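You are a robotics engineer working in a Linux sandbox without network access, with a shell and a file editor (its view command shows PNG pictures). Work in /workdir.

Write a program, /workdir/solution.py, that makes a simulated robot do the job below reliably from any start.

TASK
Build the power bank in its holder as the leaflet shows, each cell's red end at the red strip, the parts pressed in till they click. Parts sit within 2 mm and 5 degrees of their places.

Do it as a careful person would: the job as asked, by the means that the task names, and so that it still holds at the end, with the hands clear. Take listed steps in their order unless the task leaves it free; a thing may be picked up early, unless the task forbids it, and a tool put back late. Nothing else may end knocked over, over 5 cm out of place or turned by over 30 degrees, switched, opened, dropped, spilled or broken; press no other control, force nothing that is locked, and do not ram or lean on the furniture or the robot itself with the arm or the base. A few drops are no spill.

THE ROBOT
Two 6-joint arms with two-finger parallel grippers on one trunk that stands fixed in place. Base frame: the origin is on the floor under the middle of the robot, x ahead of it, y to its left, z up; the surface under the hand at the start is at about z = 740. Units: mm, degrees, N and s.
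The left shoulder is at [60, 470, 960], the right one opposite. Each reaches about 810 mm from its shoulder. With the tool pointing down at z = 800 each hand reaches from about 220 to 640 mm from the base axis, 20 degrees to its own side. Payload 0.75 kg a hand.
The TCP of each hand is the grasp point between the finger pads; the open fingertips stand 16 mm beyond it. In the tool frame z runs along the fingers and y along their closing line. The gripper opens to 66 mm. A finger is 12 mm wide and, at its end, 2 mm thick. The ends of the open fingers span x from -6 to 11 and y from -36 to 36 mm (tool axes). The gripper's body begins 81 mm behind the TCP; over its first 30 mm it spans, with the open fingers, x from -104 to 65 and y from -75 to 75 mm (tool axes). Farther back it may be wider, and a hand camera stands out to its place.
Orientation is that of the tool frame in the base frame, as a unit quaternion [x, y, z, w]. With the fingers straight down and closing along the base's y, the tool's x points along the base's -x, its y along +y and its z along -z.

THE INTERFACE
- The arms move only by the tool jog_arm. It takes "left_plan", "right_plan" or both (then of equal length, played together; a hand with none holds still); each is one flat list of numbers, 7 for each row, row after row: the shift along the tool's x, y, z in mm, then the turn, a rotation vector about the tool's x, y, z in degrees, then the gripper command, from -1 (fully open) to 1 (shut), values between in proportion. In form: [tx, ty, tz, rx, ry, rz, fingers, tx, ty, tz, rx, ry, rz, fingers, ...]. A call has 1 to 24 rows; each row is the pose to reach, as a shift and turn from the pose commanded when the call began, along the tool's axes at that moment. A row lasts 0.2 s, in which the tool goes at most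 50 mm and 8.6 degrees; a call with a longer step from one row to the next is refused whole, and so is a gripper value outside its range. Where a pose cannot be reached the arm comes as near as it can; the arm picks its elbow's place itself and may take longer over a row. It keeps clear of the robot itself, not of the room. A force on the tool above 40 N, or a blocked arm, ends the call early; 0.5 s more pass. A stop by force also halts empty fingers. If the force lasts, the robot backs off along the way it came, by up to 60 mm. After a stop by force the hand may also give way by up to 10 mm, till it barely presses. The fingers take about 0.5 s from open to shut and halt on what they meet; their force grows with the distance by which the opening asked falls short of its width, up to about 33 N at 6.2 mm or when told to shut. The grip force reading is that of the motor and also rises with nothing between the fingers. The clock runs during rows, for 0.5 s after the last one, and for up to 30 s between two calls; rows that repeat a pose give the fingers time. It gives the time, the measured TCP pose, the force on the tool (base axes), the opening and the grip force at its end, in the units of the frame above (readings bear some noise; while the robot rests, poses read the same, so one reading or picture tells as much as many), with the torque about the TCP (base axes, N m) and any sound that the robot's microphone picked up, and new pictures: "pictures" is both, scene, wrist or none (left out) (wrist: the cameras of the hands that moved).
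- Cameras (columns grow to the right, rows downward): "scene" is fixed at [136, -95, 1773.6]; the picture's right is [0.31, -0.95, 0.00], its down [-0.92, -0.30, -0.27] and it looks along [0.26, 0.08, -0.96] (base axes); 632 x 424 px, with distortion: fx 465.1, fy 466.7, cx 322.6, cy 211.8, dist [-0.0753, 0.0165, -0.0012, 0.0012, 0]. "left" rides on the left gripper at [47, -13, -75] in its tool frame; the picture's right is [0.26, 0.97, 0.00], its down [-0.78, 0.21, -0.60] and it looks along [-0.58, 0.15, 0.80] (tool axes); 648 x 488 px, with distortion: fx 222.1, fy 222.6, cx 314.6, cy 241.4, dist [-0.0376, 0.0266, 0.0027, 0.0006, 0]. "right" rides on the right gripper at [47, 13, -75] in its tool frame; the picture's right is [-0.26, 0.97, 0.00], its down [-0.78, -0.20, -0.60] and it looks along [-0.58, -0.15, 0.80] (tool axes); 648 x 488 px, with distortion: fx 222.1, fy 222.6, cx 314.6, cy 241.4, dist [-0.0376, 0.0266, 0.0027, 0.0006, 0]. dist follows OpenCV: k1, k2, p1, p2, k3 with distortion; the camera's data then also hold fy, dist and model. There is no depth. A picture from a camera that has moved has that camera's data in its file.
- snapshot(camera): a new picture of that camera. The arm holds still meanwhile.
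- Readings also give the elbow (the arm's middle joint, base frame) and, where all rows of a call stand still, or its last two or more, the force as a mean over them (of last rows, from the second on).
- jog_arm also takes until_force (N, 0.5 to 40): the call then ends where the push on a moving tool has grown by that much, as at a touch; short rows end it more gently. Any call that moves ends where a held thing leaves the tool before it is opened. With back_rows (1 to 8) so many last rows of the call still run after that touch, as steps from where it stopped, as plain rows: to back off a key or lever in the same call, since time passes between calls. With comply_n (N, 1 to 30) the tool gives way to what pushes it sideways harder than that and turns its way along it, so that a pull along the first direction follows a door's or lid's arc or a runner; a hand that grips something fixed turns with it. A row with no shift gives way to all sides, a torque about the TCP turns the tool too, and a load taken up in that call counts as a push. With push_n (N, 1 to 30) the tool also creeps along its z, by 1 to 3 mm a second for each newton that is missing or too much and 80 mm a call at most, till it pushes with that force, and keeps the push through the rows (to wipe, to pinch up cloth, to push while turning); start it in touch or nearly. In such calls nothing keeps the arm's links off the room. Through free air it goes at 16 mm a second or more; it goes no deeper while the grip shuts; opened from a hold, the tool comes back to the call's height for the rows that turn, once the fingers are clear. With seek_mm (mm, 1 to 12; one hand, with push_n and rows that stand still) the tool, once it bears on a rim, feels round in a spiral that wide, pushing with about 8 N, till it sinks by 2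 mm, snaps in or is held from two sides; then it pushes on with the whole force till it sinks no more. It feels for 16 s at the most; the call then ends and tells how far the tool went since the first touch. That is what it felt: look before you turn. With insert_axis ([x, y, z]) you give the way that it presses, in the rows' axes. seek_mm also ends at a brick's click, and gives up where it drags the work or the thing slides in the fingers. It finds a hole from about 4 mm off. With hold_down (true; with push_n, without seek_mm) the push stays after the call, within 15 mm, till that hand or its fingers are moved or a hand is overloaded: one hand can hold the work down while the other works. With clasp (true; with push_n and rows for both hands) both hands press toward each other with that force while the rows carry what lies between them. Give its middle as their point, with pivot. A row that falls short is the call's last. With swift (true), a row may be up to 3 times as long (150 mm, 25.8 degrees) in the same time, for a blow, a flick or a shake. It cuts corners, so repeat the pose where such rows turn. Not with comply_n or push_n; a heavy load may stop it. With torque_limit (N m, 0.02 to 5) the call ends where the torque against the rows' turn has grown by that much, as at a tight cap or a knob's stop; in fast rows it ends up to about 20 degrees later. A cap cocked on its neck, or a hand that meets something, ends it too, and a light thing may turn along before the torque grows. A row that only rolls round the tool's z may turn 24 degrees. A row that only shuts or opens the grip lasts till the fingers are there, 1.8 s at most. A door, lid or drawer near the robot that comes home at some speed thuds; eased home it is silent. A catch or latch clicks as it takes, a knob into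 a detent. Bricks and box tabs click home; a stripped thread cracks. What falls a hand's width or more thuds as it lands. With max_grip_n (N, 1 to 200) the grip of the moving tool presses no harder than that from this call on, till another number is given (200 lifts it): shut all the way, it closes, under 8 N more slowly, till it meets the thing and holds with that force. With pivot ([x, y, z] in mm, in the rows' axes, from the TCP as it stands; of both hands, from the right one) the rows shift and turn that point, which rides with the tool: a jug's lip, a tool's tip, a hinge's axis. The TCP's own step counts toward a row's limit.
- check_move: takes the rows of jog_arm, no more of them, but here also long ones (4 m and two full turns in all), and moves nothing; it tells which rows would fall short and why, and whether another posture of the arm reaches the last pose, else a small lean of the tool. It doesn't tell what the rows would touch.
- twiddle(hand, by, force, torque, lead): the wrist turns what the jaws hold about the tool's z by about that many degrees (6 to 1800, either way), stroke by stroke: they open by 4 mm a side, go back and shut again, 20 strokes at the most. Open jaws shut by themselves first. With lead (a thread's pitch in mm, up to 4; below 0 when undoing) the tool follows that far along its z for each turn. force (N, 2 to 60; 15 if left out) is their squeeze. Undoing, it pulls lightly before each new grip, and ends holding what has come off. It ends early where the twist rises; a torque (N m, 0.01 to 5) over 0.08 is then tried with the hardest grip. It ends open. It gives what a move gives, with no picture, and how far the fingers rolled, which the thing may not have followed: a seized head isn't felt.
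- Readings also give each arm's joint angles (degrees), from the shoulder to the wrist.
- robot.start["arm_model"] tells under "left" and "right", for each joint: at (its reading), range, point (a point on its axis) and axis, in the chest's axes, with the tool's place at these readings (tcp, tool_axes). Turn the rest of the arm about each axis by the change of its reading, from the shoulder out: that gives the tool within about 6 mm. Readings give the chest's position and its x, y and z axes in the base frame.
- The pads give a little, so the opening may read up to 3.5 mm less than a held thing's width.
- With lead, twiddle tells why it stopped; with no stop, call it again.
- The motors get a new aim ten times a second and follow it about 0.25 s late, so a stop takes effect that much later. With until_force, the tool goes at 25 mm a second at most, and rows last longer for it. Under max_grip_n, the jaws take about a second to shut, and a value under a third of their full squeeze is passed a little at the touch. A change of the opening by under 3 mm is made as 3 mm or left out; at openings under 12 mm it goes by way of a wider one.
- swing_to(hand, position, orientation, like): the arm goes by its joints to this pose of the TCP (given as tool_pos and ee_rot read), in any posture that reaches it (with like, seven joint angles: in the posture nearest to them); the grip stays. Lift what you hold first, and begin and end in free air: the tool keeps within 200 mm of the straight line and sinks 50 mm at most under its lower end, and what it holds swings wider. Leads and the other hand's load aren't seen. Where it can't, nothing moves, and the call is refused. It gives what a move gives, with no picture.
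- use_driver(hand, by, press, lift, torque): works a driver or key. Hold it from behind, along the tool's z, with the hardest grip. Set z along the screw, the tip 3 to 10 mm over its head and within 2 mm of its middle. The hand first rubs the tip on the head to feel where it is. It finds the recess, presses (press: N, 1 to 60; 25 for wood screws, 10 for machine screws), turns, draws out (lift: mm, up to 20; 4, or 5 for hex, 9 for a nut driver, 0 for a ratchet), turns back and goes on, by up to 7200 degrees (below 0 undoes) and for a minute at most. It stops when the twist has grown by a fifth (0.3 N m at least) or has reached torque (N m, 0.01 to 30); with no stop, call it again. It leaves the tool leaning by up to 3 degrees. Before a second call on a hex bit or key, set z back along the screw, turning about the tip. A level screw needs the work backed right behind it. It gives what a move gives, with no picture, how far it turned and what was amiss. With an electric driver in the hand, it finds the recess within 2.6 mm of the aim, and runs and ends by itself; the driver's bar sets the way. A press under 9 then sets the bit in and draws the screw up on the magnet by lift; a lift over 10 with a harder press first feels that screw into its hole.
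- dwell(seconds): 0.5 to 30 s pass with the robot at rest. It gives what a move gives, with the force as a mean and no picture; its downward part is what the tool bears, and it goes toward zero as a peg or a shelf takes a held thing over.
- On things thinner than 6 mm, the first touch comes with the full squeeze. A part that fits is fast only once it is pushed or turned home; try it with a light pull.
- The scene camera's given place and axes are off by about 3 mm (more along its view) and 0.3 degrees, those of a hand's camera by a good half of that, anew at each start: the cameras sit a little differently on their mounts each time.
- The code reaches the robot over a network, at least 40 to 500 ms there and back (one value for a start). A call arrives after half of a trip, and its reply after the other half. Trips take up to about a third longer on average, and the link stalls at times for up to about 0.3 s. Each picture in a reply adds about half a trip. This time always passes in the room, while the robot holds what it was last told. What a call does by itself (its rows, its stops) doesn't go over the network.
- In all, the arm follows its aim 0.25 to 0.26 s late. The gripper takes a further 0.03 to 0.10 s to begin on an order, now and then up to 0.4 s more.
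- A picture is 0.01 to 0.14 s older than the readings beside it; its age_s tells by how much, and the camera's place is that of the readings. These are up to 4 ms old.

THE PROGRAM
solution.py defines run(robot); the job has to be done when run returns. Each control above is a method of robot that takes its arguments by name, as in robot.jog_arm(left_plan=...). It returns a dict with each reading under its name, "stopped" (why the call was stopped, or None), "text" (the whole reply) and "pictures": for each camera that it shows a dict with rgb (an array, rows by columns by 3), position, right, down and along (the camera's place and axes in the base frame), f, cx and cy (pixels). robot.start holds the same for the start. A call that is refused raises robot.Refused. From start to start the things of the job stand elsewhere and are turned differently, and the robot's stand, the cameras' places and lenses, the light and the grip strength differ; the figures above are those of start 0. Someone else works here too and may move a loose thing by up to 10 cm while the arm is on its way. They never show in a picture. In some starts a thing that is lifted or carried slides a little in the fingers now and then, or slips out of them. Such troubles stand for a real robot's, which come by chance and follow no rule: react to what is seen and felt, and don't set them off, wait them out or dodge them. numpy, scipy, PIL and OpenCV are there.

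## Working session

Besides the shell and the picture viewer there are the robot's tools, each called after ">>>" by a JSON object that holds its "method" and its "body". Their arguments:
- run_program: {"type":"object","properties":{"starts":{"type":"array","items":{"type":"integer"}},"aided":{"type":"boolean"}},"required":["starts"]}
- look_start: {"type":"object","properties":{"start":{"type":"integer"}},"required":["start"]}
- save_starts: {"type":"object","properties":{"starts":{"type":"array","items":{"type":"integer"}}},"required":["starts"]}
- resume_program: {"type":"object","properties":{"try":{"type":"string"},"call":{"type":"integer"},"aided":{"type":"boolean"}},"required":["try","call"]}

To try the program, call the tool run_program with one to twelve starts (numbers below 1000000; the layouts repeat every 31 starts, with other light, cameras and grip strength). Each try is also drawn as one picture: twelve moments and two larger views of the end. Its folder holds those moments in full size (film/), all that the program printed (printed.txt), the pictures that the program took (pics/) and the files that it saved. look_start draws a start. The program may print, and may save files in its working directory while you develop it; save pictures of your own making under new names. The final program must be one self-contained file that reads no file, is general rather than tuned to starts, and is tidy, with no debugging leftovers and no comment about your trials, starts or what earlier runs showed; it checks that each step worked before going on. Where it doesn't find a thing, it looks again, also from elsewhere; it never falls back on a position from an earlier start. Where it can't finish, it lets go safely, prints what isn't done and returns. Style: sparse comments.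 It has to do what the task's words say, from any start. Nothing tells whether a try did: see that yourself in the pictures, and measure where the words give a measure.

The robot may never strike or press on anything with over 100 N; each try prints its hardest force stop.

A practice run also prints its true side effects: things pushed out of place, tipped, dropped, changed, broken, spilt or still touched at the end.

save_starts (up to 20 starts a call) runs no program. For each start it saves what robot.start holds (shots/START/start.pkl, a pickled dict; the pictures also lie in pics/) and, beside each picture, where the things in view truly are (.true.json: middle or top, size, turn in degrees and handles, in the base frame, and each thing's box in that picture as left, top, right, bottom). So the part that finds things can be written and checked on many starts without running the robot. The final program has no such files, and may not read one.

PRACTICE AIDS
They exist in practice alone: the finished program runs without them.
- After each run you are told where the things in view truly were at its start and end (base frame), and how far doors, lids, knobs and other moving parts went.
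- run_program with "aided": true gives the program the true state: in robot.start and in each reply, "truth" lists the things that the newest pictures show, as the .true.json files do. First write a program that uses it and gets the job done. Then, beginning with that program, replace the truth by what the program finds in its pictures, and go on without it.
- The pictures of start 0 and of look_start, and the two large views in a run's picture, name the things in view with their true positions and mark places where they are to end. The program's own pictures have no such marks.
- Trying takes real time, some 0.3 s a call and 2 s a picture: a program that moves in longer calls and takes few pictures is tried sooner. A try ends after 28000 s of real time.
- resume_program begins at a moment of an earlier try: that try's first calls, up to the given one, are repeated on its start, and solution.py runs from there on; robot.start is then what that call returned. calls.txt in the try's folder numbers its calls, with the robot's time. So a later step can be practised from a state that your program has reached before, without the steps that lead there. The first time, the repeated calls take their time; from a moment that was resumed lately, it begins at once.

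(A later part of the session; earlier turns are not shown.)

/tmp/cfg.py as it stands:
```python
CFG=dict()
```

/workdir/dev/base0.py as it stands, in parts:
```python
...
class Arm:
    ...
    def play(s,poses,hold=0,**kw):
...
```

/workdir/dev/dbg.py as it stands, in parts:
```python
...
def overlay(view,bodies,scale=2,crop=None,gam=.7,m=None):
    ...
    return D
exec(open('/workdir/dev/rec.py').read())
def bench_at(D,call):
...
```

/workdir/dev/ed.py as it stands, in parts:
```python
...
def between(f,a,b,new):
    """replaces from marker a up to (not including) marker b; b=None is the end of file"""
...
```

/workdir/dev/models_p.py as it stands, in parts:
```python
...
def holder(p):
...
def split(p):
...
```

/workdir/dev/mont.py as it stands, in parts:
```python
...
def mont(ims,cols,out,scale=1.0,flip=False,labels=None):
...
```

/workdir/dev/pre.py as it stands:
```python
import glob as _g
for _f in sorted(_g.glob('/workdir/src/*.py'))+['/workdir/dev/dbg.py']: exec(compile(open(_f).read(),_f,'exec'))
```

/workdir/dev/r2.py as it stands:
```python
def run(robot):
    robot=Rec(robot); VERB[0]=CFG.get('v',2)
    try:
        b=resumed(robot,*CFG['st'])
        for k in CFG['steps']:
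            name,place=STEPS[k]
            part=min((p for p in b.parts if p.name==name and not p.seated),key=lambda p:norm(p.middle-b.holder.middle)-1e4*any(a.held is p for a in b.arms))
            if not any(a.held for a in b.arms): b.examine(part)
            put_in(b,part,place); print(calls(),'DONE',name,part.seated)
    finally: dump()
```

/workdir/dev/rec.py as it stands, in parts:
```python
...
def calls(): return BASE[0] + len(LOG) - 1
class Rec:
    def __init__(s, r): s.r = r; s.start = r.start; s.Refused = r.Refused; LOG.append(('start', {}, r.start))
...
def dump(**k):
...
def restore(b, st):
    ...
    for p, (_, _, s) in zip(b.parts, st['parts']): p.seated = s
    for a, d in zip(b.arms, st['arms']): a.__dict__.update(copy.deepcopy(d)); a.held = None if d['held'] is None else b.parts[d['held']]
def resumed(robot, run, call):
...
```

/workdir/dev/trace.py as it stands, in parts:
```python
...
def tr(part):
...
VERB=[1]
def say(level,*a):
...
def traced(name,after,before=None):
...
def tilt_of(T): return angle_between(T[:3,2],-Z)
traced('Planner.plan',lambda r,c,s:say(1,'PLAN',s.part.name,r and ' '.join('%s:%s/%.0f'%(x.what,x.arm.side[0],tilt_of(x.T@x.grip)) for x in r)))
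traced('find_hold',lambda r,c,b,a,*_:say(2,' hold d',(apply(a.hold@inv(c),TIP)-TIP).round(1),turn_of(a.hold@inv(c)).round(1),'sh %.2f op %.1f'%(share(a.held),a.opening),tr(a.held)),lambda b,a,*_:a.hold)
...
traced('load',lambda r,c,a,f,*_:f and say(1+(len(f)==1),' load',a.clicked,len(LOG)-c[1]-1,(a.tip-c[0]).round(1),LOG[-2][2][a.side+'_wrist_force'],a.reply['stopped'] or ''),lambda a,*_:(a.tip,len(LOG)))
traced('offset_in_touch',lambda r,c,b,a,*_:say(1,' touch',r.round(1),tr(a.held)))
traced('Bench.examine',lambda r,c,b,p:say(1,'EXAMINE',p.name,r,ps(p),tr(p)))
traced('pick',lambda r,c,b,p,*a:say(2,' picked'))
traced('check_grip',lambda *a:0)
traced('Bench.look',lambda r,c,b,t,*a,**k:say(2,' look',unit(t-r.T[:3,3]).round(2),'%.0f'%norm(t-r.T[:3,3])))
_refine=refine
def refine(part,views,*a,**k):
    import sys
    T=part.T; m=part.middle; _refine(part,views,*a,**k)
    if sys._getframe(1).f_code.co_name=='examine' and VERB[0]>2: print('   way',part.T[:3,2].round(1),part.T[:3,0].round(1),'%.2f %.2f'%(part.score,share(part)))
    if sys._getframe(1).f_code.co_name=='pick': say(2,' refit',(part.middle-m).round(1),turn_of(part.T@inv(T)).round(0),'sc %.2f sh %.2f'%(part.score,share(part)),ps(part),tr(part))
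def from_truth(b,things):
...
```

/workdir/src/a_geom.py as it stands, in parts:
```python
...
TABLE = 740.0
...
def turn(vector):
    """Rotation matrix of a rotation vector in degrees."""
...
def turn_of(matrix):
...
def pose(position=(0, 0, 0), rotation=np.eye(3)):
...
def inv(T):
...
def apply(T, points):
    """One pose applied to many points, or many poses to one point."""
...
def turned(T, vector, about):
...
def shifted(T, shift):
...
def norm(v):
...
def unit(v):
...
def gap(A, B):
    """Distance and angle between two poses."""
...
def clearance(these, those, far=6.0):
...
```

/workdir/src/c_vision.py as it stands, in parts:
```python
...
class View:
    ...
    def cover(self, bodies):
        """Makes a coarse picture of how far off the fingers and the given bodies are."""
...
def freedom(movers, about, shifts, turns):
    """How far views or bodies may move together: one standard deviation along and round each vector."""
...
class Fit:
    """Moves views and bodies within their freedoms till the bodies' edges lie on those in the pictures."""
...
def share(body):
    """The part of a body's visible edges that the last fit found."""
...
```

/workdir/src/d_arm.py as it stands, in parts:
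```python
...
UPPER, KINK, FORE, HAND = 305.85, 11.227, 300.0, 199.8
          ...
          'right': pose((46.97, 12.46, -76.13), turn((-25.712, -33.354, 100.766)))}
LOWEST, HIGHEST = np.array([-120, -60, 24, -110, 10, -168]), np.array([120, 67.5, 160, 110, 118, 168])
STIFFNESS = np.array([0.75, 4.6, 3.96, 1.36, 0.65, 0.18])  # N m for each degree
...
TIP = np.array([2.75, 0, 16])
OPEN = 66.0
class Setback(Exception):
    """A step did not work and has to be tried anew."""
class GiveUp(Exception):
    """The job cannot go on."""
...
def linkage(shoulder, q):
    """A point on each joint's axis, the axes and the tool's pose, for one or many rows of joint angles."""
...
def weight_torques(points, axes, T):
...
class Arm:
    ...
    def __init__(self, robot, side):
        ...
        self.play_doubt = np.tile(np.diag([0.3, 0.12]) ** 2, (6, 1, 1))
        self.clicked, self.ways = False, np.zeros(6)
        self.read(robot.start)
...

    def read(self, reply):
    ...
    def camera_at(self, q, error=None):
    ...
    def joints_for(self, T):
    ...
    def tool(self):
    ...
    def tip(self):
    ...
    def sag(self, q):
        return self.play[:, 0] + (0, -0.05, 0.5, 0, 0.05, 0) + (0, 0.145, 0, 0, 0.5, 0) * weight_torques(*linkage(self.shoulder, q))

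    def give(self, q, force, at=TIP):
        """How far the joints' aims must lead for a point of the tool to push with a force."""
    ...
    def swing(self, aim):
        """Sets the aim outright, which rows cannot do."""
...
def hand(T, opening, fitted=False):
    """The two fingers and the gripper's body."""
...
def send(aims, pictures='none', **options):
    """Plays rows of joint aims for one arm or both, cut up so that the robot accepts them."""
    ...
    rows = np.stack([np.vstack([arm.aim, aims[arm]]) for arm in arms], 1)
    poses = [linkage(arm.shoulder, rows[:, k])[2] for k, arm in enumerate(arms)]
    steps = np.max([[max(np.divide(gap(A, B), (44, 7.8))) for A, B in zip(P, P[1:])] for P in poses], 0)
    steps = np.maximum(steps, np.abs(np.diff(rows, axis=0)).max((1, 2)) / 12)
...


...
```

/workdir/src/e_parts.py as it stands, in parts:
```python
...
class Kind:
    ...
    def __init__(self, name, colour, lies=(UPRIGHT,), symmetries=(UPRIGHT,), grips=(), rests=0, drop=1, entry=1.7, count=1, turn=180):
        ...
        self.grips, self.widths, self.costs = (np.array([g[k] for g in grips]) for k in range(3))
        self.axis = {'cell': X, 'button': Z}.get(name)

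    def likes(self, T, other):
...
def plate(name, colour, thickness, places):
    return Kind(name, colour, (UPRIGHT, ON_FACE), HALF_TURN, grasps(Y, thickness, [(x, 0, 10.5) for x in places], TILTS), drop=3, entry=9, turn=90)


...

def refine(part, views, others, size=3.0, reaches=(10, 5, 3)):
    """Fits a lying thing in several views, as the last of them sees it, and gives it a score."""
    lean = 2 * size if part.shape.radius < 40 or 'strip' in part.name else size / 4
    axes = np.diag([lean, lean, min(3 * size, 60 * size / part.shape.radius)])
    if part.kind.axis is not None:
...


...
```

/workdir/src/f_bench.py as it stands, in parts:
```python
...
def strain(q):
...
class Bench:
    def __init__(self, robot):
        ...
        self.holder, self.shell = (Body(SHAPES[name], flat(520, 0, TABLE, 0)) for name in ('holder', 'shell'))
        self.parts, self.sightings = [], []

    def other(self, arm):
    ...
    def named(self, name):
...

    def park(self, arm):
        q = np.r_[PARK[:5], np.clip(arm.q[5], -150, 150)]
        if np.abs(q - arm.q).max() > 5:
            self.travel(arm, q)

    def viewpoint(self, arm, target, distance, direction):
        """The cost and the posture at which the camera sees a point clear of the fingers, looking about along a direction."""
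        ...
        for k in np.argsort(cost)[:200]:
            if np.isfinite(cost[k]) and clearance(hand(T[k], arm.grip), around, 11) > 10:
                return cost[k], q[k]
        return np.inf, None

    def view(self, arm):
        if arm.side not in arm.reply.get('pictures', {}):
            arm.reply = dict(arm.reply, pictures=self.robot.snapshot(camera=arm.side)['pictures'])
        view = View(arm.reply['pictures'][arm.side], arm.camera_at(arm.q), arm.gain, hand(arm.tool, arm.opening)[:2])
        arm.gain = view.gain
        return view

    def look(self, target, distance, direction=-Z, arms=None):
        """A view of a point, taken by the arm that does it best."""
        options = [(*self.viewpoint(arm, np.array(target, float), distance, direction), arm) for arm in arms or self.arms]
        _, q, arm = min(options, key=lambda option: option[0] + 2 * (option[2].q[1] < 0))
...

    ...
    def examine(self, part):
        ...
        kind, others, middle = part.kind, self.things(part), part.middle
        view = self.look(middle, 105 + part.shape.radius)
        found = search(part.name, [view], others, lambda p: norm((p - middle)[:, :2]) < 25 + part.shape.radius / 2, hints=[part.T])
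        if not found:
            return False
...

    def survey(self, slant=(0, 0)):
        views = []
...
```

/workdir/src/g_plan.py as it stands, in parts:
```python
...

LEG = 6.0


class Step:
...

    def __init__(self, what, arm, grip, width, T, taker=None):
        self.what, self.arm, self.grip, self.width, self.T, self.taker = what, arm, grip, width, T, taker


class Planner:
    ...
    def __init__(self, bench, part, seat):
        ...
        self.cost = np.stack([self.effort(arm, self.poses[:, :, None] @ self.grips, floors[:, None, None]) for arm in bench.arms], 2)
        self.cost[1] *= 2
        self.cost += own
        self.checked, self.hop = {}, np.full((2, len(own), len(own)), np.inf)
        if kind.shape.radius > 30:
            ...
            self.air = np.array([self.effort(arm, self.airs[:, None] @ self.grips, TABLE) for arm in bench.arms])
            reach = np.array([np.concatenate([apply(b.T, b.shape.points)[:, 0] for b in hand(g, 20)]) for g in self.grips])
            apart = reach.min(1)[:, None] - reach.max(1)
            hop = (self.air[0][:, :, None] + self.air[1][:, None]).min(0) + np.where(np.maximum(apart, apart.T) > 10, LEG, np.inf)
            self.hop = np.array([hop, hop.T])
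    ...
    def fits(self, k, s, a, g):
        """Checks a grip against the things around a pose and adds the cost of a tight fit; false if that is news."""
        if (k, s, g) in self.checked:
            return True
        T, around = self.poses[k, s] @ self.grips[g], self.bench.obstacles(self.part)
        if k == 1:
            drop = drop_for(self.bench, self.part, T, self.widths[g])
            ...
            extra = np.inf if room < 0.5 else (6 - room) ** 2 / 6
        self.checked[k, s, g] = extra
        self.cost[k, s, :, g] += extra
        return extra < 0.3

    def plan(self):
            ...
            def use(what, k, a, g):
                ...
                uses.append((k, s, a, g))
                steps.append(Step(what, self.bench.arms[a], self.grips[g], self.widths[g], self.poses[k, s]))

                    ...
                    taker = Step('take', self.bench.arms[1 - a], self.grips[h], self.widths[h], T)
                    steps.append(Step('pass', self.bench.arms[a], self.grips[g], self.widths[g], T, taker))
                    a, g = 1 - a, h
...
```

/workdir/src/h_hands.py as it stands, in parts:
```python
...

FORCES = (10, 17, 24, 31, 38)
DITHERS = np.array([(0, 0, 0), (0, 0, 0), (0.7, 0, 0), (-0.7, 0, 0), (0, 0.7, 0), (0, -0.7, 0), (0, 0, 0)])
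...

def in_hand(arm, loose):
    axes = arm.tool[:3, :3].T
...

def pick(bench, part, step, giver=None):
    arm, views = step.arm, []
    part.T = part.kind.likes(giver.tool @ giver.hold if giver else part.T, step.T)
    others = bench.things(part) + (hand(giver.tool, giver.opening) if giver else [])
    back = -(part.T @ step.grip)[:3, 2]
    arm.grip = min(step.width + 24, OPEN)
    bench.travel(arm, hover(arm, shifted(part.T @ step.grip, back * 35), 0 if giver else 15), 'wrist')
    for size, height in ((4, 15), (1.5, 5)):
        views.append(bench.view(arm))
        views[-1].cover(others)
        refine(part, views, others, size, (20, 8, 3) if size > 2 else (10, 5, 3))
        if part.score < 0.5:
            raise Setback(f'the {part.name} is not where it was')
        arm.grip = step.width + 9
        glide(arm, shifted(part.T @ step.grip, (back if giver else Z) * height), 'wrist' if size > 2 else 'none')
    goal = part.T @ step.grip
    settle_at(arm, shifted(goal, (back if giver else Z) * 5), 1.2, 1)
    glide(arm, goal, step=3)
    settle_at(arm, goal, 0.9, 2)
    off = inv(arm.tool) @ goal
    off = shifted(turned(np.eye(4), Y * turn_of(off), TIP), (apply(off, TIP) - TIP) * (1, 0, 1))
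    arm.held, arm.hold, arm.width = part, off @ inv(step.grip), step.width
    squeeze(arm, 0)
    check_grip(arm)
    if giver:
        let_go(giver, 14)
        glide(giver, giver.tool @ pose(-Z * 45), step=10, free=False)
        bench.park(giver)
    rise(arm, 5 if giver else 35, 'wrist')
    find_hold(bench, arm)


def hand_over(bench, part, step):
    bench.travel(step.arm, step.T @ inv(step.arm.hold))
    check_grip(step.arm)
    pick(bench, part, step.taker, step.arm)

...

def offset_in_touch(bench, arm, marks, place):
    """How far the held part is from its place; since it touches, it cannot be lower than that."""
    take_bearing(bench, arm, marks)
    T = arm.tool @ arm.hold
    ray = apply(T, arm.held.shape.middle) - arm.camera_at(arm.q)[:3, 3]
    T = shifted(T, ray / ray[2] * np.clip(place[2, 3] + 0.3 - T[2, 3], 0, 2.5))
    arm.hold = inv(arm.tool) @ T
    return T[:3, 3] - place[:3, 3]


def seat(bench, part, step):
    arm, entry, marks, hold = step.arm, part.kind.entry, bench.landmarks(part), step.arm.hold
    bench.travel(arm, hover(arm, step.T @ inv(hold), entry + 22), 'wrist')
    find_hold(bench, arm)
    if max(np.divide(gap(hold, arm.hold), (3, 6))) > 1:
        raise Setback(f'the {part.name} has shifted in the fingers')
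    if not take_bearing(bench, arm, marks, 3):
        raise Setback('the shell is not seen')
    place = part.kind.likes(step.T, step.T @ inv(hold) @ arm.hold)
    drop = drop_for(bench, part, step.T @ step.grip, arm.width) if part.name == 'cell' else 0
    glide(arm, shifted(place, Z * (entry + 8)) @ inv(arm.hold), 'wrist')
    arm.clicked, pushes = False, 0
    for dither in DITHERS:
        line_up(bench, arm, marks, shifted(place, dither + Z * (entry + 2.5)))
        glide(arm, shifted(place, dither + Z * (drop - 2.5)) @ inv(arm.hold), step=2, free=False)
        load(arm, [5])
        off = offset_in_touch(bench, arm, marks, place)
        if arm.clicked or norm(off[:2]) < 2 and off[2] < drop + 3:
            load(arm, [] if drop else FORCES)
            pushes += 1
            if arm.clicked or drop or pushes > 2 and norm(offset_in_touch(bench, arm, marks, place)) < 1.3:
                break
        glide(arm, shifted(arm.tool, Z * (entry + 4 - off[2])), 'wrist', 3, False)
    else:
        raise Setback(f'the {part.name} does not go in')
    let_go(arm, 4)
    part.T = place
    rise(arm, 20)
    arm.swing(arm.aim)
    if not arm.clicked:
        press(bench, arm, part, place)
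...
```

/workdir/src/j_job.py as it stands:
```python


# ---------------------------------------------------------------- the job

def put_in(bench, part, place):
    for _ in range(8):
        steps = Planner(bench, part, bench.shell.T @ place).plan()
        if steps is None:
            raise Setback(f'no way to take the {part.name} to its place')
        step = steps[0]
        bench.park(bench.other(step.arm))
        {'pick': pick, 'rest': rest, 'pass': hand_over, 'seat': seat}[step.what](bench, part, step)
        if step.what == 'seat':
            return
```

```bash
cd /workdir; ./e <<'EOF'
sub(D,"LOWEST, HIGHEST = np.array([-120, -60, 24, -110, 10, -168])","LOWEST, HIGHEST = np.array([-120, -60, 31, -110, 10, -168])")
sub(D,"""    poses = [linkage(arm.shoulder, rows[:, k])[2] for k, arm in enumerate(arms)]
""","""    rows[1:] += np.maximum(KINK + 15.5 - rows[1:, :, 2:3], 0) * (0, -0.5, 1, 0, -0.5, 0)  # a straighter elbow is refused
    poses = [linkage(arm.shoulder, rows[:, k])[2] for k, arm in enumerate(arms)]
""")
sub(D,"self.clicked, self.ways = False, np.zeros(6)","self.clicked, self.ways, self.push = False, np.zeros(6), np.zeros(3)")
sub(D,"""        return self.play[:, 0] + (0, -0.05, 0.5, 0, 0.05, 0) + (0, 0.145, 0, 0, 0.5, 0) * weight_torques(*linkage(self.shoulder, q))
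""","""        weight = (0, 0.145, 0, 0, 0.5, 0) * weight_torques(*linkage(self.shoulder, q))
        return self.play[:, 0] + (0, -0.05, 0.5, 0, 0.05, 0) + weight - self.give(q, self.push)
""")
# planner: leans, better separation of the hands
sub(G,"""    def __init__(self, what, arm, grip, width, T, taker=None):
        self.what, self.arm, self.grip, self.width, self.T, self.taker = what, arm, grip, width, T, taker
""","""    def __init__(self, what, arm, grip, width, T, lean=0, taker=None):
        self.what, self.arm, self.grip, self.width, self.T, self.lean, self.taker = what, arm, grip, width, T, lean, taker


def leaned(tools, angle):
    \"\"\"Tool poses tipped sideways about their tips.\"\"\"
    tips = apply(tools, TIP)
    R = Rotation.from_rotvec(unit(np.cross(Z, tools[..., :3, 1])).reshape(-1, 3) * angle, degrees=True).as_matrix()
    T = tools.copy()
    T[..., :3, :3] = R.reshape(tools.shape[:-2] + (3, 3)) @ tools[..., :3, :3]
    T[..., :3, 3] = tips - T[..., :3, :3] @ TIP
    return T
""")
sub(G,"LEG = 6.0","LEG = 6.0\nLEANS = np.array([0, -5, 5, -10, 10, -16, 16])")
sub(G,"""        self.cost[1] *= 2
        self.cost += own
""","""        firsts = np.array([np.stack([self.effort(arm, leaned(self.poses[0, :, None] @ self.grips, lean), part.foot) for arm in bench.arms], 1) +
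                           abs(lean) / 2.5 for lean in LEANS])
        self.cost[0], self.leans = firsts.min(0), LEANS[firsts.argmin(0)]
        self.cost[1] = 2 * self.cost[1] + np.abs(apply(self.grips, TIP)[:, 0]) / 8
        self.cost += own
""")
sub(G,"""            reach = np.array([np.concatenate([apply(b.T, b.shape.points)[:, 0] for b in hand(g, 20)]) for g in self.grips])
            apart = reach.min(1)[:, None] - reach.max(1)
""","""            normals = np.array([turn(Y * a) @ X for a in range(-40, 41, 8)])
            spans = np.array([np.vstack([apply(b.T, b.shape.points) for b in hand(g, 20)]) for g in self.grips]) @ normals.T
            apart = (spans.min(1)[:, None] - spans.max(1)).max(2)
""")
sub(G,"""        if (k, s, g) in self.checked:
            return True
        T, around = self.poses[k, s] @ self.grips[g], self.bench.obstacles(self.part)
""","""        if (k, s, a, g) in self.checked:
            return True
        T, around = leaned(self.poses[k, s] @ self.grips[g], self.leans[s, a, g] * (k == 0)), self.bench.obstacles(self.part)
""")
sub(G,"""        self.checked[k, s, g] = extra
        self.cost[k, s, :, g] += extra
""","""        self.checked.add((k, s, a, g))
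        self.cost[k, s, a, g] += extra
""")
sub(G,"self.checked, self.hop = {}, ","self.checked, self.hop = set(), ")
sub(G,"self.widths[g], self.poses[k, s]))","self.widths[g], self.poses[k, s], self.leans[s, a, g] * (k == 0)))")
sub(G,"self.widths[g], T, taker))","self.widths[g], T, taker=taker))")

between(H,"def pick(","def hand_over(",'''def pick(bench, part, step, giver=None):
    arm, views = step.arm, []
    part.T = part.kind.likes(giver.tool @ giver.hold if giver else part.T, step.T)
    others = bench.things(part) + (hand(giver.tool, giver.opening) if giver else [])
    goal = leaned(part.T @ step.grip, step.lean)
    back = -goal[:3, 2]
    up = back if giver else Z
    arm.grip = min(step.width + 24, OPEN)
    bench.travel(arm, hover(arm, shifted(goal, back * 35), 0 if giver else 15), 'wrist')
    for size, height in ((4, 15), (1.5, 5)):
        views.append(bench.view(arm))
        views[-1].cover(others)
        refine(part, views, others, size, (20, 8, 3) if size > 2 else (10, 5, 3))
        goal = leaned(part.T @ step.grip, step.lean)
        if part.score < 0.5 or not np.isfinite(strain(arm.joints_for(goal))):
            raise Setback(f'the {part.name} is not where it was')
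        arm.grip = step.width + 9
        above = shifted(goal, up * height + back * (size > 2) * 3)
        glide(arm, above, 'wrist' if size > 2 else 'none')
    settle_at(arm, above, 1.2, 1)
    glide(arm, goal, step=3)
    settle_at(arm, goal, 0.9, 2)
    off = inv(arm.tool) @ goal
    off = shifted(turned(np.eye(4), Y * turn_of(off), TIP), (apply(off, TIP) - TIP) * (1, 0, 1))
    arm.held, arm.hold, arm.width = part, off @ inv(step.grip), step.width
    squeeze(arm, 0)
    check_grip(arm)
    if giver:
        let_go(giver, 14)
        glide(giver, giver.tool @ pose(-Z * 45), step=10, free=False)
        bench.park(giver)
    rise(arm, 5 if giver else 35, 'wrist')
    find_hold(bench, arm)


''')
between(H,"def offset_in_touch(",None,'''def offset_in_touch(bench, arm, marks, place):
    """How far the held part's middle and its ends are from their places; since it touches, it cannot be lower than those."""
    check_grip(arm)
    take_bearing(bench, arm, marks)
    T, shape = arm.tool @ arm.hold, arm.held.shape
    ray = apply(T, shape.middle) - arm.camera_at(arm.q)[:3, 3]
    T = shifted(T, ray / ray[2] * np.clip(place[2, 3] + 0.3 - T[2, 3], 0, 2.5))
    arm.hold = inv(arm.tool) @ T
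    points = np.outer((0, -1, 1), X * shape.high[0])
    return apply(T, points) - apply(place, points)


def drag(arm, force):
    """Bears down lightly and draws sideways, so that a part slides till it falls into its slot."""
    forces = np.outer((0, 1, 1, 1, 1, 0.5, 0.3, 0, 0), force) - np.outer((2, 2, 2, 2, 3, 6, 8, 8, 3), Z)
    send({arm: arm.aim + np.array([arm.give(arm.q, f) for f in forces])})


def seat(bench, part, step):
    arm, entry, marks, hold = step.arm, part.kind.entry, bench.landmarks(part), step.arm.hold
    bench.travel(arm, hover(arm, step.T @ inv(hold), entry + 22), 'wrist')
    find_hold(bench, arm)
    if max(np.divide(gap(hold, arm.hold), (3, 6))) > 1:
        raise Setback(f'the {part.name} has shifted in the fingers')
    if not take_bearing(bench, arm, marks, 3):
        raise Setback('the shell is not seen')
    place = part.kind.likes(step.T, step.T @ inv(hold) @ arm.hold)
    drop = drop_for(bench, part, step.T @ step.grip, arm.width) if part.name == 'cell' else 0
    outward = unit(X * (place[0, 3] - bench.shell.T[0, 3])) * ('strip' in part.name)
    glide(arm, shifted(place, Z * (entry + 8)) @ inv(arm.hold), 'wrist')
    arm.clicked, pushes = False, 0
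    for dither in DITHERS - 0.8 * outward:
        line_up(bench, arm, marks, shifted(place, dither + Z * (entry + 2.5)))
        glide(arm, shifted(place, dither + Z * (drop - 2.5)) @ inv(arm.hold), step=2, free=False)
        if outward.any():
            drag(arm, 3 * outward)
        load(arm, [5])
        off = offset_in_touch(bench, arm, marks, place)
        if arm.clicked or norm(off[0, :2]) < 2 and off[0, 2] < drop + 3:
            load(arm, [] if drop else FORCES)
            pushes += 1
            if arm.clicked or entry > 5:
                break
        glide(arm, shifted(arm.tool, Z * (entry + 4 - off[:, 2].min())), 'wrist', 3, False)
    else:
        raise Setback(f'the {part.name} does not go in')
    off = offset_in_touch(bench, arm, marks, place)
    let_go(arm, 4 if drop else 8)
    part.T, part.seated = place, True
    rise(arm, 20)
    arm.swing(arm.aim)
    if drop:
        press(bench, arm, part, place)
    rise(arm, 30)
''')
sub(H,"FORCES = (10, 17, 24, 31, 38)","FORCES = (10, 18, 25, 31)")
sub(F,"""        view = self.look(middle, 105 + part.shape.radius)
        found = search(part.name, [view], others, lambda p: norm((p - middle)[:, :2]) < 25 + part.shape.radius / 2, hints=[part.T])
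""","""        facing = part.T[:3, 1] * np.sign(part.T[0, 1]) * (kind.entry == 9)
        view = self.look(middle, 105 + part.shape.radius / 2, facing - Z)
        hints = [part.T @ pose(X * shift) for shift in ((0, -22, 22) if 'strip' in part.name else (0,))]
        found = search(part.name, [view], others, lambda p: norm((p - middle)[:, :2]) < 25 + part.shape.radius / 2, hints=hints)
""")
sub('dev/rec.py',"a.__dict__.update(copy.deepcopy(d));","a.__dict__.update(copy.deepcopy(d));")
sub('dev/r2.py',"        for k in CFG['steps']:","        for n in CFG.get('seated',[]): p=b.named(n); p.seated=True; p.T=b.shell.T@dict(STEPS)[n]\n        for k in CFG['steps']:")
sub('dev/trace.py',"say(1,' touch',r.round(1),tr(a.held))","say(1,' touch',r[0].round(1),'ends',r[1].round(1),r[2].round(1),tr(a.held))")
sub('dev/trace.py',"'%s:%s/%.0f'%(x.what,x.arm.side[0],tilt_of(x.T@x.grip))","'%s:%s/%.0f@%.0f%s'%(x.what,x.arm.side[0],tilt_of(x.T@x.grip),apply(x.grip,TIP)[0],'L%d'%x.lean if x.lean else '')")
EOF
./mk r2 "st=(33,314),steps=[5],v=2,seated=['guard']"
```

```text
(no output)
```

>>> {"method": "resume_program", "body": {"try": "033_start7", "call": 314, "aided": true}}

```text
start 7: the program crashed; ended at 771 s after 21 calls; force stops 0; side effects: pb plus is still touched; picture: runs/036_start7/film.png
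truly, at the start (base frame, mm): red contact strip middle [639.0, 203.0, 754.0], turned -91.0 degrees; white contact strip middle [593.0, 204.0, 754.0], turned -91.0 degrees; protection board middle [524.0, -246.0, 754.0], turned -108.0 degrees; round cell middle [322.0, 182.0, 749.0], turned -146.0 degrees; round cell middle [416.0, 207.0, 755.0], turned 89.0 degrees; round cell middle [416.0, 124.0, 755.0], turned 104.0 degrees; round cell middle [515.0, 259.0, 755.0], turned -91.0 degrees; round cell middle [514.0, 205.0, 755.0], turned -91.0 degrees; round cell middle [530.0, 100.0, 752.0], turned 130.0 degrees; charger board middle [473.0, -317.0, 759.0], turned -111.0 degrees; charge gauge middle [505.0, -202.0, 751.0], turned 168.0 degrees; power button middle [387.0, -320.0, 750.0], turned -144.0 degrees; torch module middle [332.0, 20.0, 745.0], turned -50.0 degrees; upper shell middle [420.0, -23.0, 767.0], turned -81.0 degrees; parts board middle [445.0, -258.0, 747.0], turned -108.0 degrees; lower shell middle [535.0, -35.0, 762.0], turned -90.0 degrees
truly, at the end (base frame, mm): red contact strip middle [569.0, -13.0, 797.0], turned -90.0 degrees; white contact strip middle [593.0, 204.0, 754.0], turned -91.0 degrees; protection board middle [536.0, -85.0, 767.0], turned 0.0 degrees; round cell middle [322.0, 182.0, 749.0], turned -146.0 degrees; round cell middle [416.0, 207.0, 755.0], turned 89.0 degrees; round cell middle [416.0, 124.0, 755.0], turned 104.0 degrees; round cell middle [515.0, 259.0, 755.0], turned -91.0 degrees; round cell middle [514.0, 205.0, 755.0], turned -91.0 degrees; round cell middle [530.0, 100.0, 752.0], turned 130.0 degrees; charger board middle [536.0, -106.0, 762.0], turned -90.0 degrees; charge gauge middle [536.0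, -99.0, 769.0], turned -90.0 degrees; torch module middle [562.0, -110.0, 767.0], turned 90.0 degrees; upper shell middle [420.0, -23.0, 767.0], turned -81.0 degrees; lower shell middle [535.0, -35.0, 762.0], turned -90.0 degrees; parts board middle [420.0, -23.0, 756.0], turned -79.0 degrees; parts board middle [444.0, -259.0, 747.0], turned -107.0 degrees
316  look [ 0.66 -0.02 -0.75] 139
316 EXAMINE red strip True [645.4 201.6 755.6] z[-0.03  0.    1.  ] h-91 true [639 203 754] t0 y-91
316 PLAN red strip pick:l/16@-56L5 pass:l/16@-56 seat:r/40@56
318  refit [1.3 0.5 1.7] [ 2. -0. -0.] sc 0.93 sh 0.88 [646.7 202.1 757.4] z[-0.04 -0.03  1.  ] h-91 true [639 203 754] t0 y-91
319  refit [-0.8 -0.2  0. ] [0. 2. 0.] sc 0.89 sh 0.88 [646.  201.9 757.4] z[-0.01 -0.03  1.  ] h-91 true [639 203 754] t0 y-91
323  hold d [-1.7 -0.3  0.5] [1.2 1.5 0.1] sh 0.77 op 0.7 true [635 205 783] t6 y-91
323  picked
323 PLAN red strip pass:l/15@-54 seat:r/40@56
326  refit [-1.6 -0.9  4.5] [ 1.  5. -1.] sc 0.79 sh 0.63 [427.7  68.8 859.4] z[ 0.09 -0.01  1.  ] h-91 true [421  71 855] t1 y-91
327  refit [-0.8  0.   0.8] [ 1.  5. -0.] sc 0.86 sh 0.77 [426.9  68.8 860.3] z[ 0.18 -0.03  0.98] h-91 true [420  70 855] t1 y-91
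334  hold d [-1.9  0.2  0.3] [-0.2 -2.6 -0.2] sh 0.71 op 0.7 true [417  72 859] t10 y-90
334  picked
334 PLAN red strip seat:r/42@55
335  hold d [-0.8 -0.1 -0. ] [ 1.1 -4.5  0.3] sh 0.61 op 0.7 true [569 -13 797] t0 y-90
Traceback (most recent call last):
  File "solution.py", line 1739, in run
    put_in(b,part,place); print(calls(),'DONE',name,part.seated)
    ~~~~~~^^^^^^^^^^^^^^
  File "solution.py", line 1630, in put_in
    {'pick': pick, 'rest': rest, 'pass': hand_over, 'seat': seat}[step.what](bench, part, step)
    ~~~~~~~~~~~~~~~~~~~~~~~~~~~~~~~~~~~~~~~~~~~~~~~~~~~~~~~~~~~~~~~~~~~~~~~~^^^^^^^^^^^^^^^^^^^
  File "solution.py", line 1588, in seat
    raise Setback(f'the {part.name} has shifted in the fingers')
<run_path>.Setback: the red strip has shifted in the fingers
```

```bash
cd /workdir; cat > /tmp/o.py <<'EOF'
exec(open('/workdir/dev/pre.py').read())
# usage: o.py run calls [half scale cols]: held part overlay as the program had it one call later
D=load(sys.argv[1]); base=D['base']; ims=[]; lab=[]
half=int(sys.argv[3]) if len(sys.argv)>3 else 150; sc=float(sys.argv[4]) if len(sys.argv)>4 else 2
for c in map(int,sys.argv[2].split(',')):
    while not D['log'][c-base][2].get('pictures'): c-=1
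    b=bench_at(D,c)
    for A in b.arms:
        if A.side not in A.reply['pictures']: continue
        v=b.view(A); near=[p for p in b.parts if not p.seated and norm(p.middle-A.tip)<p.shape.radius+50]
        bodies=b.scene(([A.held] if A.held else near)+[b.shell]+[p for p in b.parts if p.seated])
        im=overlay(v,bodies+v.fingers,sc,(A.tip,int(min(2*half,648)*sc),int(min(2*half,488)*sc)))[::-1,::-1]; ims.append(im); lab.append(c)
mont(ims,min(len(ims),int(sys.argv[5]) if len(sys.argv)>5 else 2),'/tmp/v.png',labels=lab)
EOF
python /tmp/o.py 36 323,327,334,335 170 1.7
```

```text
(no output)
```

View /tmp/v.png

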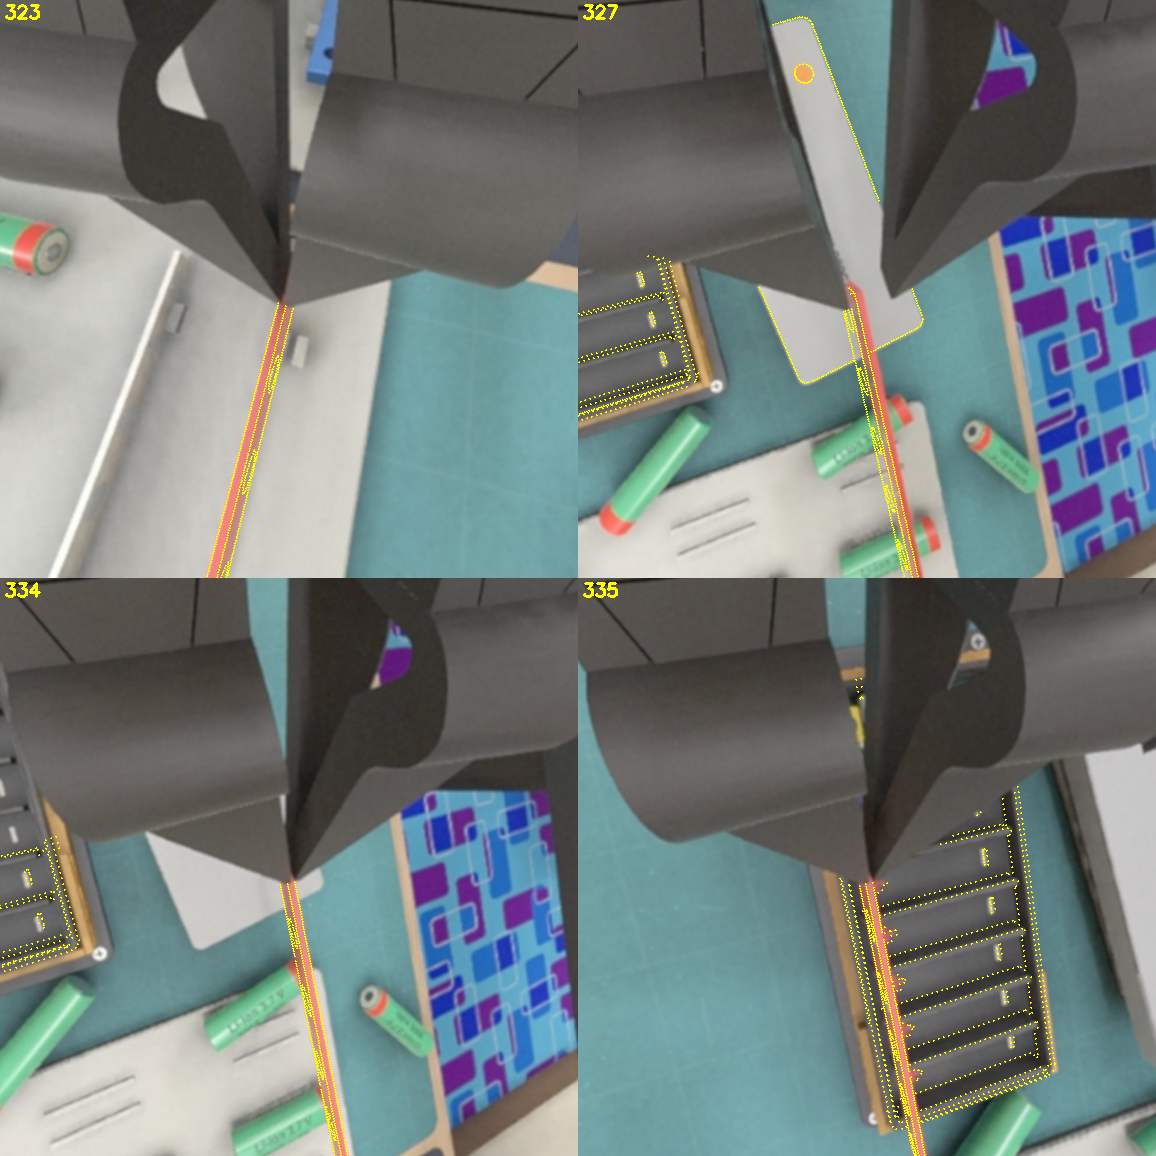

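```bash
cd /workdir; ./e <<'EOF'
sub(E,"def refine(part, views, others, size=3.0, reaches=(10, 5, 3)):","def refine(part, views, others, size=3.0, reaches=(10, 5, 3), lean=None):")
sub(E,"    lean = 2 * size if part.shape.radius < 40 or 'strip' in part.name else size / 4\n","    lean = lean or (2 * size if part.shape.radius < 70 else size / 4)\n")
sub(E,"        self.axis = {'cell': X, 'button': Z}.get(name)\n","        self.axis, self.thin = {'cell': X, 'button': Z}.get(name), self.shape.high[1] < 2\n")
sub(E,"TILTS), drop=3, entry=9, turn=90)","TILTS), drop=5, entry=9, turn=90)")
sub(F,"(kind.entry == 9)","kind.thin")
sub(F,"        self.parts, self.sightings = [], []\n","        self.parts, self.sightings, self.witness = [], [], None\n")
sub(F,"    def viewpoint(self, arm, target, distance, direction):","    def viewpoint(self, arm, target, distance, direction, busy=()):")
sub(F,"            if np.isfinite(cost[k]) and clearance(hand(T[k], arm.grip), around, 11) > 10:\n",
"""            bodies = hand(T[k], arm.grip)
            if np.isfinite(cost[k]) and clearance(bodies, around, 11) > 10 and clearance(bodies, busy, 26) > 25:
""")
between(F,"    def view(self, arm):","    def look(",'''    def view(self, arm):
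        other = self.other(arm)
        if arm.side not in arm.reply.get('pictures', {}) or arm.reply['t'] < other.reply['t']:
            arm.reply = dict(arm.reply, t=max(arm.reply['t'], other.reply['t']), pictures=self.robot.snapshot(camera=arm.side)['pictures'])
        hands = hand(arm.tool, arm.opening)[:2] + hand(other.tool, other.opening)
        view = View(arm.reply['pictures'][arm.side], arm.camera_at(arm.q), arm.gain, hands)
        arm.gain = view.gain
        return view

''')
sub(F,"""    def park(self, arm):
""","""    def park(self, arm):
        self.witness = None
""")
between(H,"def in_hand(","def hand_over(",'''def in_hand(bench, arm, loose):
    """How a held part may shift; its own hand sees a thin one only edge-on, and cannot tell."""
    axes, loose = arm.tool[:3, :3].T, 0.05 if arm.held.kind.thin and not bench.witness else loose
    return freedom([arm.held], arm.tip, axes * [[1.5 * loose], [0.2], [1.5 * loose]], axes * [[0.7], [3 * loose], [0.7]])


def gripped(arm):
    return max(arm.width - 4, 0.35) < arm.opening < arm.width + 2.5


def check_grip(arm):
    if not gripped(arm):
        raise Setback(f'the {arm.held.name} is not in the fingers as it should be')


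def views_for(bench, arm):
    """The hand's view and that of the other hand if it watches, with the freedom of the latter."""
    views = [bench.view(a) for a in (arm, bench.witness) if a]
    return views, [freedom([v], arm.tip, 0.4, 0.15) for v in views[1:]]


def find_hold(bench, arm, loose=1.0):
    """Fits the held part in the pictures."""
    check_grip(arm)
    (views, freedoms), part = views_for(bench, arm), arm.held
    for size, reaches in ((loose, (10 * len(views), 5, 3)), (3, (30, 10, 5, 3))):
        bodies = bench.scene([part])
        Fit([(view, bodies) for view in views], [in_hand(bench, arm, size)] + freedoms, reaches)
        if share(part) > 0.35:
            arm.hold = inv(arm.tool) @ part.T
            return
    raise Setback(f'the {part.name} is not seen in the fingers')


def take_bearing(bench, arm, marks, size=1.0):
    """Fits the given things and the held part in the pictures, and corrects the arm's pose by them."""
    (views, freedoms), held = views_for(bench, arm), [arm.held] if arm.held else []
    view, camera, places, bodies = views[0], views[0].T, [b.T for b in marks], bench.scene(marks + held)
    freedoms += [freedom([view] + view.fingers + held, arm.tip, size, size / 3)] + [in_hand(bench, arm, 0.4) for _ in held]
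    freedoms += [freedom([b], b.middle, 0.5 if b is bench.holder else 0.25, (0, 0, 0.3)) for b in marks[1:]]
    Fit([(v, bodies) for v in views], freedoms, (20, 8, 3) if size > 2 else (9, 5, 3))
    for body, T in zip(marks, places):
        body.T = T
    if sum(b.support for b in marks) < max(100, 0.25 * sum(b.seen for b in marks)):
        return False
    if held and share(arm.held) > 0.3:
        arm.hold = inv(view.T @ inv(camera) @ arm.tool) @ arm.held.T
    arm.local = view.T @ inv(camera) @ arm.local
    return True


def post_witness(bench, arm, place, marks):
    """Sends the other hand to watch a long part from the side as it goes in."""
    other, target = bench.other(arm), place[:3, 3] + Z * 15
    away = unit((target - other.shoulder) * (1, 1, 0))
    across = unit(np.cross(place[:3, 0], Z))
    busy = bench.loaded(arm, arm.tool) + bench.loaded(arm, place @ inv(arm.hold))
    _, q = bench.viewpoint(other, target, 140, across * np.sign(across @ away) + 0.4 * away - Z * 1.1, busy)
    if q is not None:
        bench.travel(other, q, 'wrist')
        if take_bearing(bench, other, marks, 3):
            bench.witness = other


def pick(bench, part, step, giver=None):
    arm, views = step.arm, []
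    part.T = part.kind.likes(giver.tool @ giver.hold if giver else part.T, step.T)
    others, goal = bench.things(part), leaned(part.T @ step.grip, step.lean)
    up = -goal[:3, 2] if giver else Z
    aside = goal[:3, :2] @ (-22, -24 * arm.sign) * (1, 1, 0)
    arm.grip = min(step.width + 24, OPEN)
    bench.travel(arm, hover(arm, shifted(goal, aside), 42), 'wrist')
    for size, height in ((4, 18), (1.5, 5)):
        views.append(bench.view(arm))
        views[-1].cover(others)
        refine(part, views, others, size, (20, 8, 3) if size > 2 else (10, 5, 3), size / 2)
        goal = leaned(part.T @ step.grip, step.lean)
        if part.score < 0.5 or not np.isfinite(strain(arm.joints_for(goal))):
            raise Setback(f'the {part.name} is not where it was')
        arm.grip = step.width + 9
        glide(arm, shifted(goal, up * height), 'wrist' if size > 2 else 'none')
    settle_at(arm, shifted(goal, up * height), 1.2, 1)
    deep = shifted(goal, -Z * 1.5) if giver else goal
    glide(arm, deep, step=3)
    settle_at(arm, deep, 0.9, 2)
    off = inv(arm.tool) @ goal
    off = shifted(turned(np.eye(4), Y * turn_of(off), TIP), (apply(off, TIP) - TIP) * (1, 0, 1))
    arm.held, arm.hold, arm.width = part, off @ inv(step.grip), step.width
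    squeeze(arm, 0)
    check_grip(arm)
    if giver:
        let_go(giver, 14)
        glide(giver, giver.tool @ pose(-Z * 45), step=10, free=False)
        bench.park(giver)
    rise(arm, 5 if giver else 35, 'wrist')
    find_hold(bench, arm)


''')
sub(H,"""    find_hold(bench, arm)
    if max(np.divide(gap(hold, arm.hold), (3, 6))) > 1:
        raise Setback(f'the {part.name} has shifted in the fingers')
    if not take_bearing(bench, arm, marks, 3):
        raise Setback('the shell is not seen')
    place = part.kind.likes(step.T, step.T @ inv(hold) @ arm.hold)
    drop = drop_for(bench, part, step.T @ step.grip, arm.width) if part.name == 'cell' else 0
""","""    find_hold(bench, arm)
    if not take_bearing(bench, arm, marks, 3):
        raise Setback('the shell is not seen')
    if entry > 5:
        post_witness(bench, arm, step.T, marks)
        find_hold(bench, arm)
    place = part.kind.likes(step.T, step.T @ inv(hold) @ arm.hold)
    drop = drop_for(bench, part, place @ inv(arm.hold), arm.width) if entry > 5 else 0
    if drop is None or not np.isfinite(strain(arm.joints_for(place @ inv(arm.hold)))) or gap(hold, arm.hold)[1] > 12:
        raise Setback(f'the {part.name} has shifted in the fingers')
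""")
sub(H,"            load(arm, [] if drop else FORCES)","            load(arm, [] if part.name == 'cell' else FORCES)")
sub(H,"    let_go(arm, 4 if drop else 8)","    let_go(arm, 4 if part.name == 'cell' else 8)")
sub(H,"    if drop:\n        press(","    if part.name == 'cell':\n        press(")
open('/workdir/src/j_job.py','w').write('''

# ---------------------------------------------------------------- the job

def locate(bench, name):
    """The next loose part of a kind, made sure of by a close look."""
    for slant in ((0, 0), (0.6, 0), (0, 0.6), (0, -0.6), None):
        for _ in range(4):
            loose = [p for p in bench.parts if p.name == name and not p.seated]
            if not loose:
                break
            part = min(loose, key=lambda p: norm(p.middle - bench.holder.middle))
            if bench.examine(part):
                return part
            bench.parts.remove(part)
            bench.look_round(part.middle)
        if slant:
            bench.survey(slant)
    raise GiveUp(f'no {name} was found')


def recover(bench):
    """Gets both hands into free air after a setback, and looks for what they have lost."""
    lost = []
    for arm in bench.arms:
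        arm.push = np.zeros(3)
        if arm.held and (not gripped(arm) or arm.held is bench.other(arm).held and gripped(bench.other(arm))):
            part = arm.held
            let_go(arm, 14)
            lost += [part] * (part is not bench.other(arm).held)
    for arm in sorted(bench.arms, key=lambda arm: arm.held is not None):
        if arm.tip[2] < TABLE + 70:
            rise(arm, 40)
        arm.swing(arm.aim)
        if not arm.held:
            bench.park(arm)
    for part in lost:
        bench.parts.remove(part)
        bench.look_round(part.middle * (1, 1, 0) + Z * TABLE)


def put_in(bench, name, place):
    part, amiss = None, False
    for _ in range(24):
        try:
            if amiss:
                recover(bench)
                part, amiss = next((arm.held for arm in bench.arms if arm.held), None), False
            part = part or locate(bench, name)
            steps = Planner(bench, part, bench.shell.T @ place).plan()
            if steps is None:
                raise GiveUp(f'there is no way to take the {name} to its place')
            bench.park(bench.other(steps[0].arm))
            {'pick': pick, 'rest': rest, 'pass': hand_over, 'seat': seat}[steps[0].what](bench, part, steps[0])
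            if part.seated:
                return
        except Setback:
            amiss = True
    raise GiveUp(f'the {name} would not go in')
''')
sub(F,"    def survey(self, slant=(0, 0)):",'''    def look_round(self, point):
        self.take_stock([self.look(point, 190, np.r_[slant, -1]) for slant in ((0.5, 0.3), (0, -0.3))])

    def survey(self, slant=(0, 0)):''')
open('/workdir/dev/r2.py','w').write('''def run(robot):
    robot=Rec(robot); VERB[0]=CFG.get('v',2)
    try:
        b=resumed(robot,*CFG['st'])
        for n in CFG.get('seated',[]): p=b.named(n); p.seated=True; p.T=b.shell.T@dict(STEPS)[n]
        for k in CFG['steps']:
            put_in(b,*STEPS[k]); print(calls(),'DONE',STEPS[k][0])
    except GiveUp as e: print('GIVEUP',e)
    finally: dump()
''')
sub(J,"    part, amiss = None, False\n","    part, amiss = next((arm.held for arm in bench.arms if arm.held), None), False\n")
sub('dev/trace.py',"traced('check_grip',lambda *a:0)","""traced('check_grip',lambda *a:0)
for _n in ('seat','rest','hand_over','recover','locate'): traced(_n,lambda *a:0)
_rec=recover
def recover(b):
    FAILS.append(calls())
    if len(FAILS)>CFG.get('fails',2): raise GiveUp('too many setbacks')
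    _rec(b)
FAILS=[]""")
EOF
./mk r2 "st=(33,314),steps=[5,6],v=2,seated=['guard']"
```

```text
(no output)
```

>>> {"method": "resume_program", "body": {"try": "033_start7", "call": 314, "aided": true}}

```text
start 7: the program ran to its end; ended at 763 s after 16 calls; force stops 0; side effects: none; picture: runs/037_start7/film.png
truly, at the start (base frame, mm): red contact strip middle [639.0, 203.0, 754.0], turned -91.0 degrees; white contact strip middle [593.0, 204.0, 754.0], turned -91.0 degrees; protection board middle [524.0, -246.0, 754.0], turned -108.0 degrees; round cell middle [322.0, 182.0, 749.0], turned -146.0 degrees; round cell middle [416.0, 207.0, 755.0], turned 89.0 degrees; round cell middle [416.0, 124.0, 755.0], turned 104.0 degrees; round cell middle [515.0, 259.0, 755.0], turned -91.0 degrees; round cell middle [514.0, 205.0, 755.0], turned -91.0 degrees; round cell middle [530.0, 100.0, 752.0], turned 130.0 degrees; charger board middle [473.0, -317.0, 759.0], turned -111.0 degrees; charge gauge middle [505.0, -202.0, 751.0], turned 168.0 degrees; power button middle [387.0, -320.0, 750.0], turned -144.0 degrees; torch module middle [332.0, 20.0, 745.0], turned -50.0 degrees; upper shell middle [420.0, -23.0, 767.0], turned -81.0 degrees; parts board middle [445.0, -258.0, 747.0], turned -108.0 degrees; lower shell middle [535.0, -35.0, 762.0], turned -90.0 degrees
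truly, at the end (base frame, mm): red contact strip middle [639.0, 203.0, 754.0], turned -91.0 degrees; white contact strip middle [593.0, 204.0, 754.0], turned -91.0 degrees; protection board middle [536.0, -85.0, 767.0], turned 0.0 degrees; round cell middle [322.0, 182.0, 749.0], turned -146.0 degrees; round cell middle [416.0, 207.0, 755.0], turned 89.0 degrees; round cell middle [416.0, 124.0, 755.0], turned 104.0 degrees; round cell middle [515.0, 259.0, 755.0], turned -91.0 degrees; round cell middle [514.0, 205.0, 755.0], turned -91.0 degrees; round cell middle [530.0, 100.0, 752.0], turned 130.0 degrees; charger board middle [536.0, -106.0, 762.0], turned -90.0 degrees; charge gauge middle [536.0, -99.0, 769.0], turned -90.0 degrees; torch module middle [562.0, -110.0, 767.0], turned 90.0 degrees; upper shell middle [420.0, -23.0, 767.0], turned -81.0 degrees; stop peg middle [542.0, 345.0, 760.0], turned -90.0 degrees; cross bar middle [629.0, 420.0, 759.0], turned 0.0 degrees; cross bar middle [585.0, 420.0, 759.0], turned 0.0 degrees
316  look [ 0.66 -0.02 -0.75] 139
316 EXAMINE red strip True [645.3 201.6 755.7] z[-0.03  0.    1.  ] h-90 true [639 203 754] t0 y-91
316 PLAN red strip pick:l/16@-56L5 pass:l/16@-56 seat:r/40@56
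318  refit [0.4 0.6 0.5] [-0.  5. -0.] sc 0.77 sh 0.72 [645.7 202.2 756.2] z[0.06 0.01 1.  ] h-91 true [639 203 754] t0 y-91
318 SETBACK in pick the red strip is not where it was
323  look [ 0.6  -0.02 -0.8 ] 139
323 EXAMINE red strip True [646.  202.1 756.1] z[-0.03 -0.    1.  ] h-90 true [639 203 754] t0 y-91
323 PLAN red strip pick:l/24@-56L5 pass:l/24@-56 seat:r/40@56
324  refit [-0.2 -0.4  0.4] [-1.  6. -0.] sc 0.77 sh 0.73 [645.8 201.6 756.5] z[0.07 0.02 1.  ] h-90 true [639 203 754] t0 y-91
324 SETBACK in pick the red strip is not where it was
329  look [ 0.61 -0.02 -0.8 ] 138
329 EXAMINE red strip True [646.7 201.7 755.6] z[-0.02  0.01  1.  ] h-91 true [639 203 754] t0 y-91
329 PLAN red strip pick:l/24@-56L5 pass:l/24@-56 seat:r/40@56
330  refit [-0.7  0.3  0.9] [-0.  5.  0.] sc 0.75 sh 0.74 [645.9 202.1 756.5] z[0.07 0.01 1.  ] h-91 true [639 203 754] t0 y-91
330 SETBACK in pick the red strip is not where it was
GIVEUP too many setbacks
```

```bash
cd /workdir; ./e <<'EOF'
sub(D,"[-120, -60, 31, -110, 10, -168]","[-120, -60, 28, -110, 10, -168]")
sub(F,"cost = (np.maximum(58 - q[..., 2], 0) / 12) ** 2 + (np.maximum(28 - q[..., 4], 0) / 8) ** 2 + \\\n","cost = (np.maximum(58 - q[..., 2], 0) / 12) ** 2 + (np.maximum(42 - q[..., 2], 0) / 3) ** 2 + (np.maximum(28 - q[..., 4], 0) / 8) ** 2 + \\\n")
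sub(E,"""    for view, T in zip(seeing, starts):
        view.T = T
""","""    for view, T in zip(seeing, starts):
        view.T = T
    if part.kind.thin and part.T[2, 2] > 0.95:  # a slight lean is hard to see, and the fingers take it out
        part.T = turned(part.T, -part.T[:3, 0] * np.degrees(np.arcsin(part.T[2, 1])), apply(part.T, 13 * Z))
""")
EOF
./mk r2 "st=(33,314),steps=[5,6],v=2,seated=['guard']"
```

```text
(no output)
```

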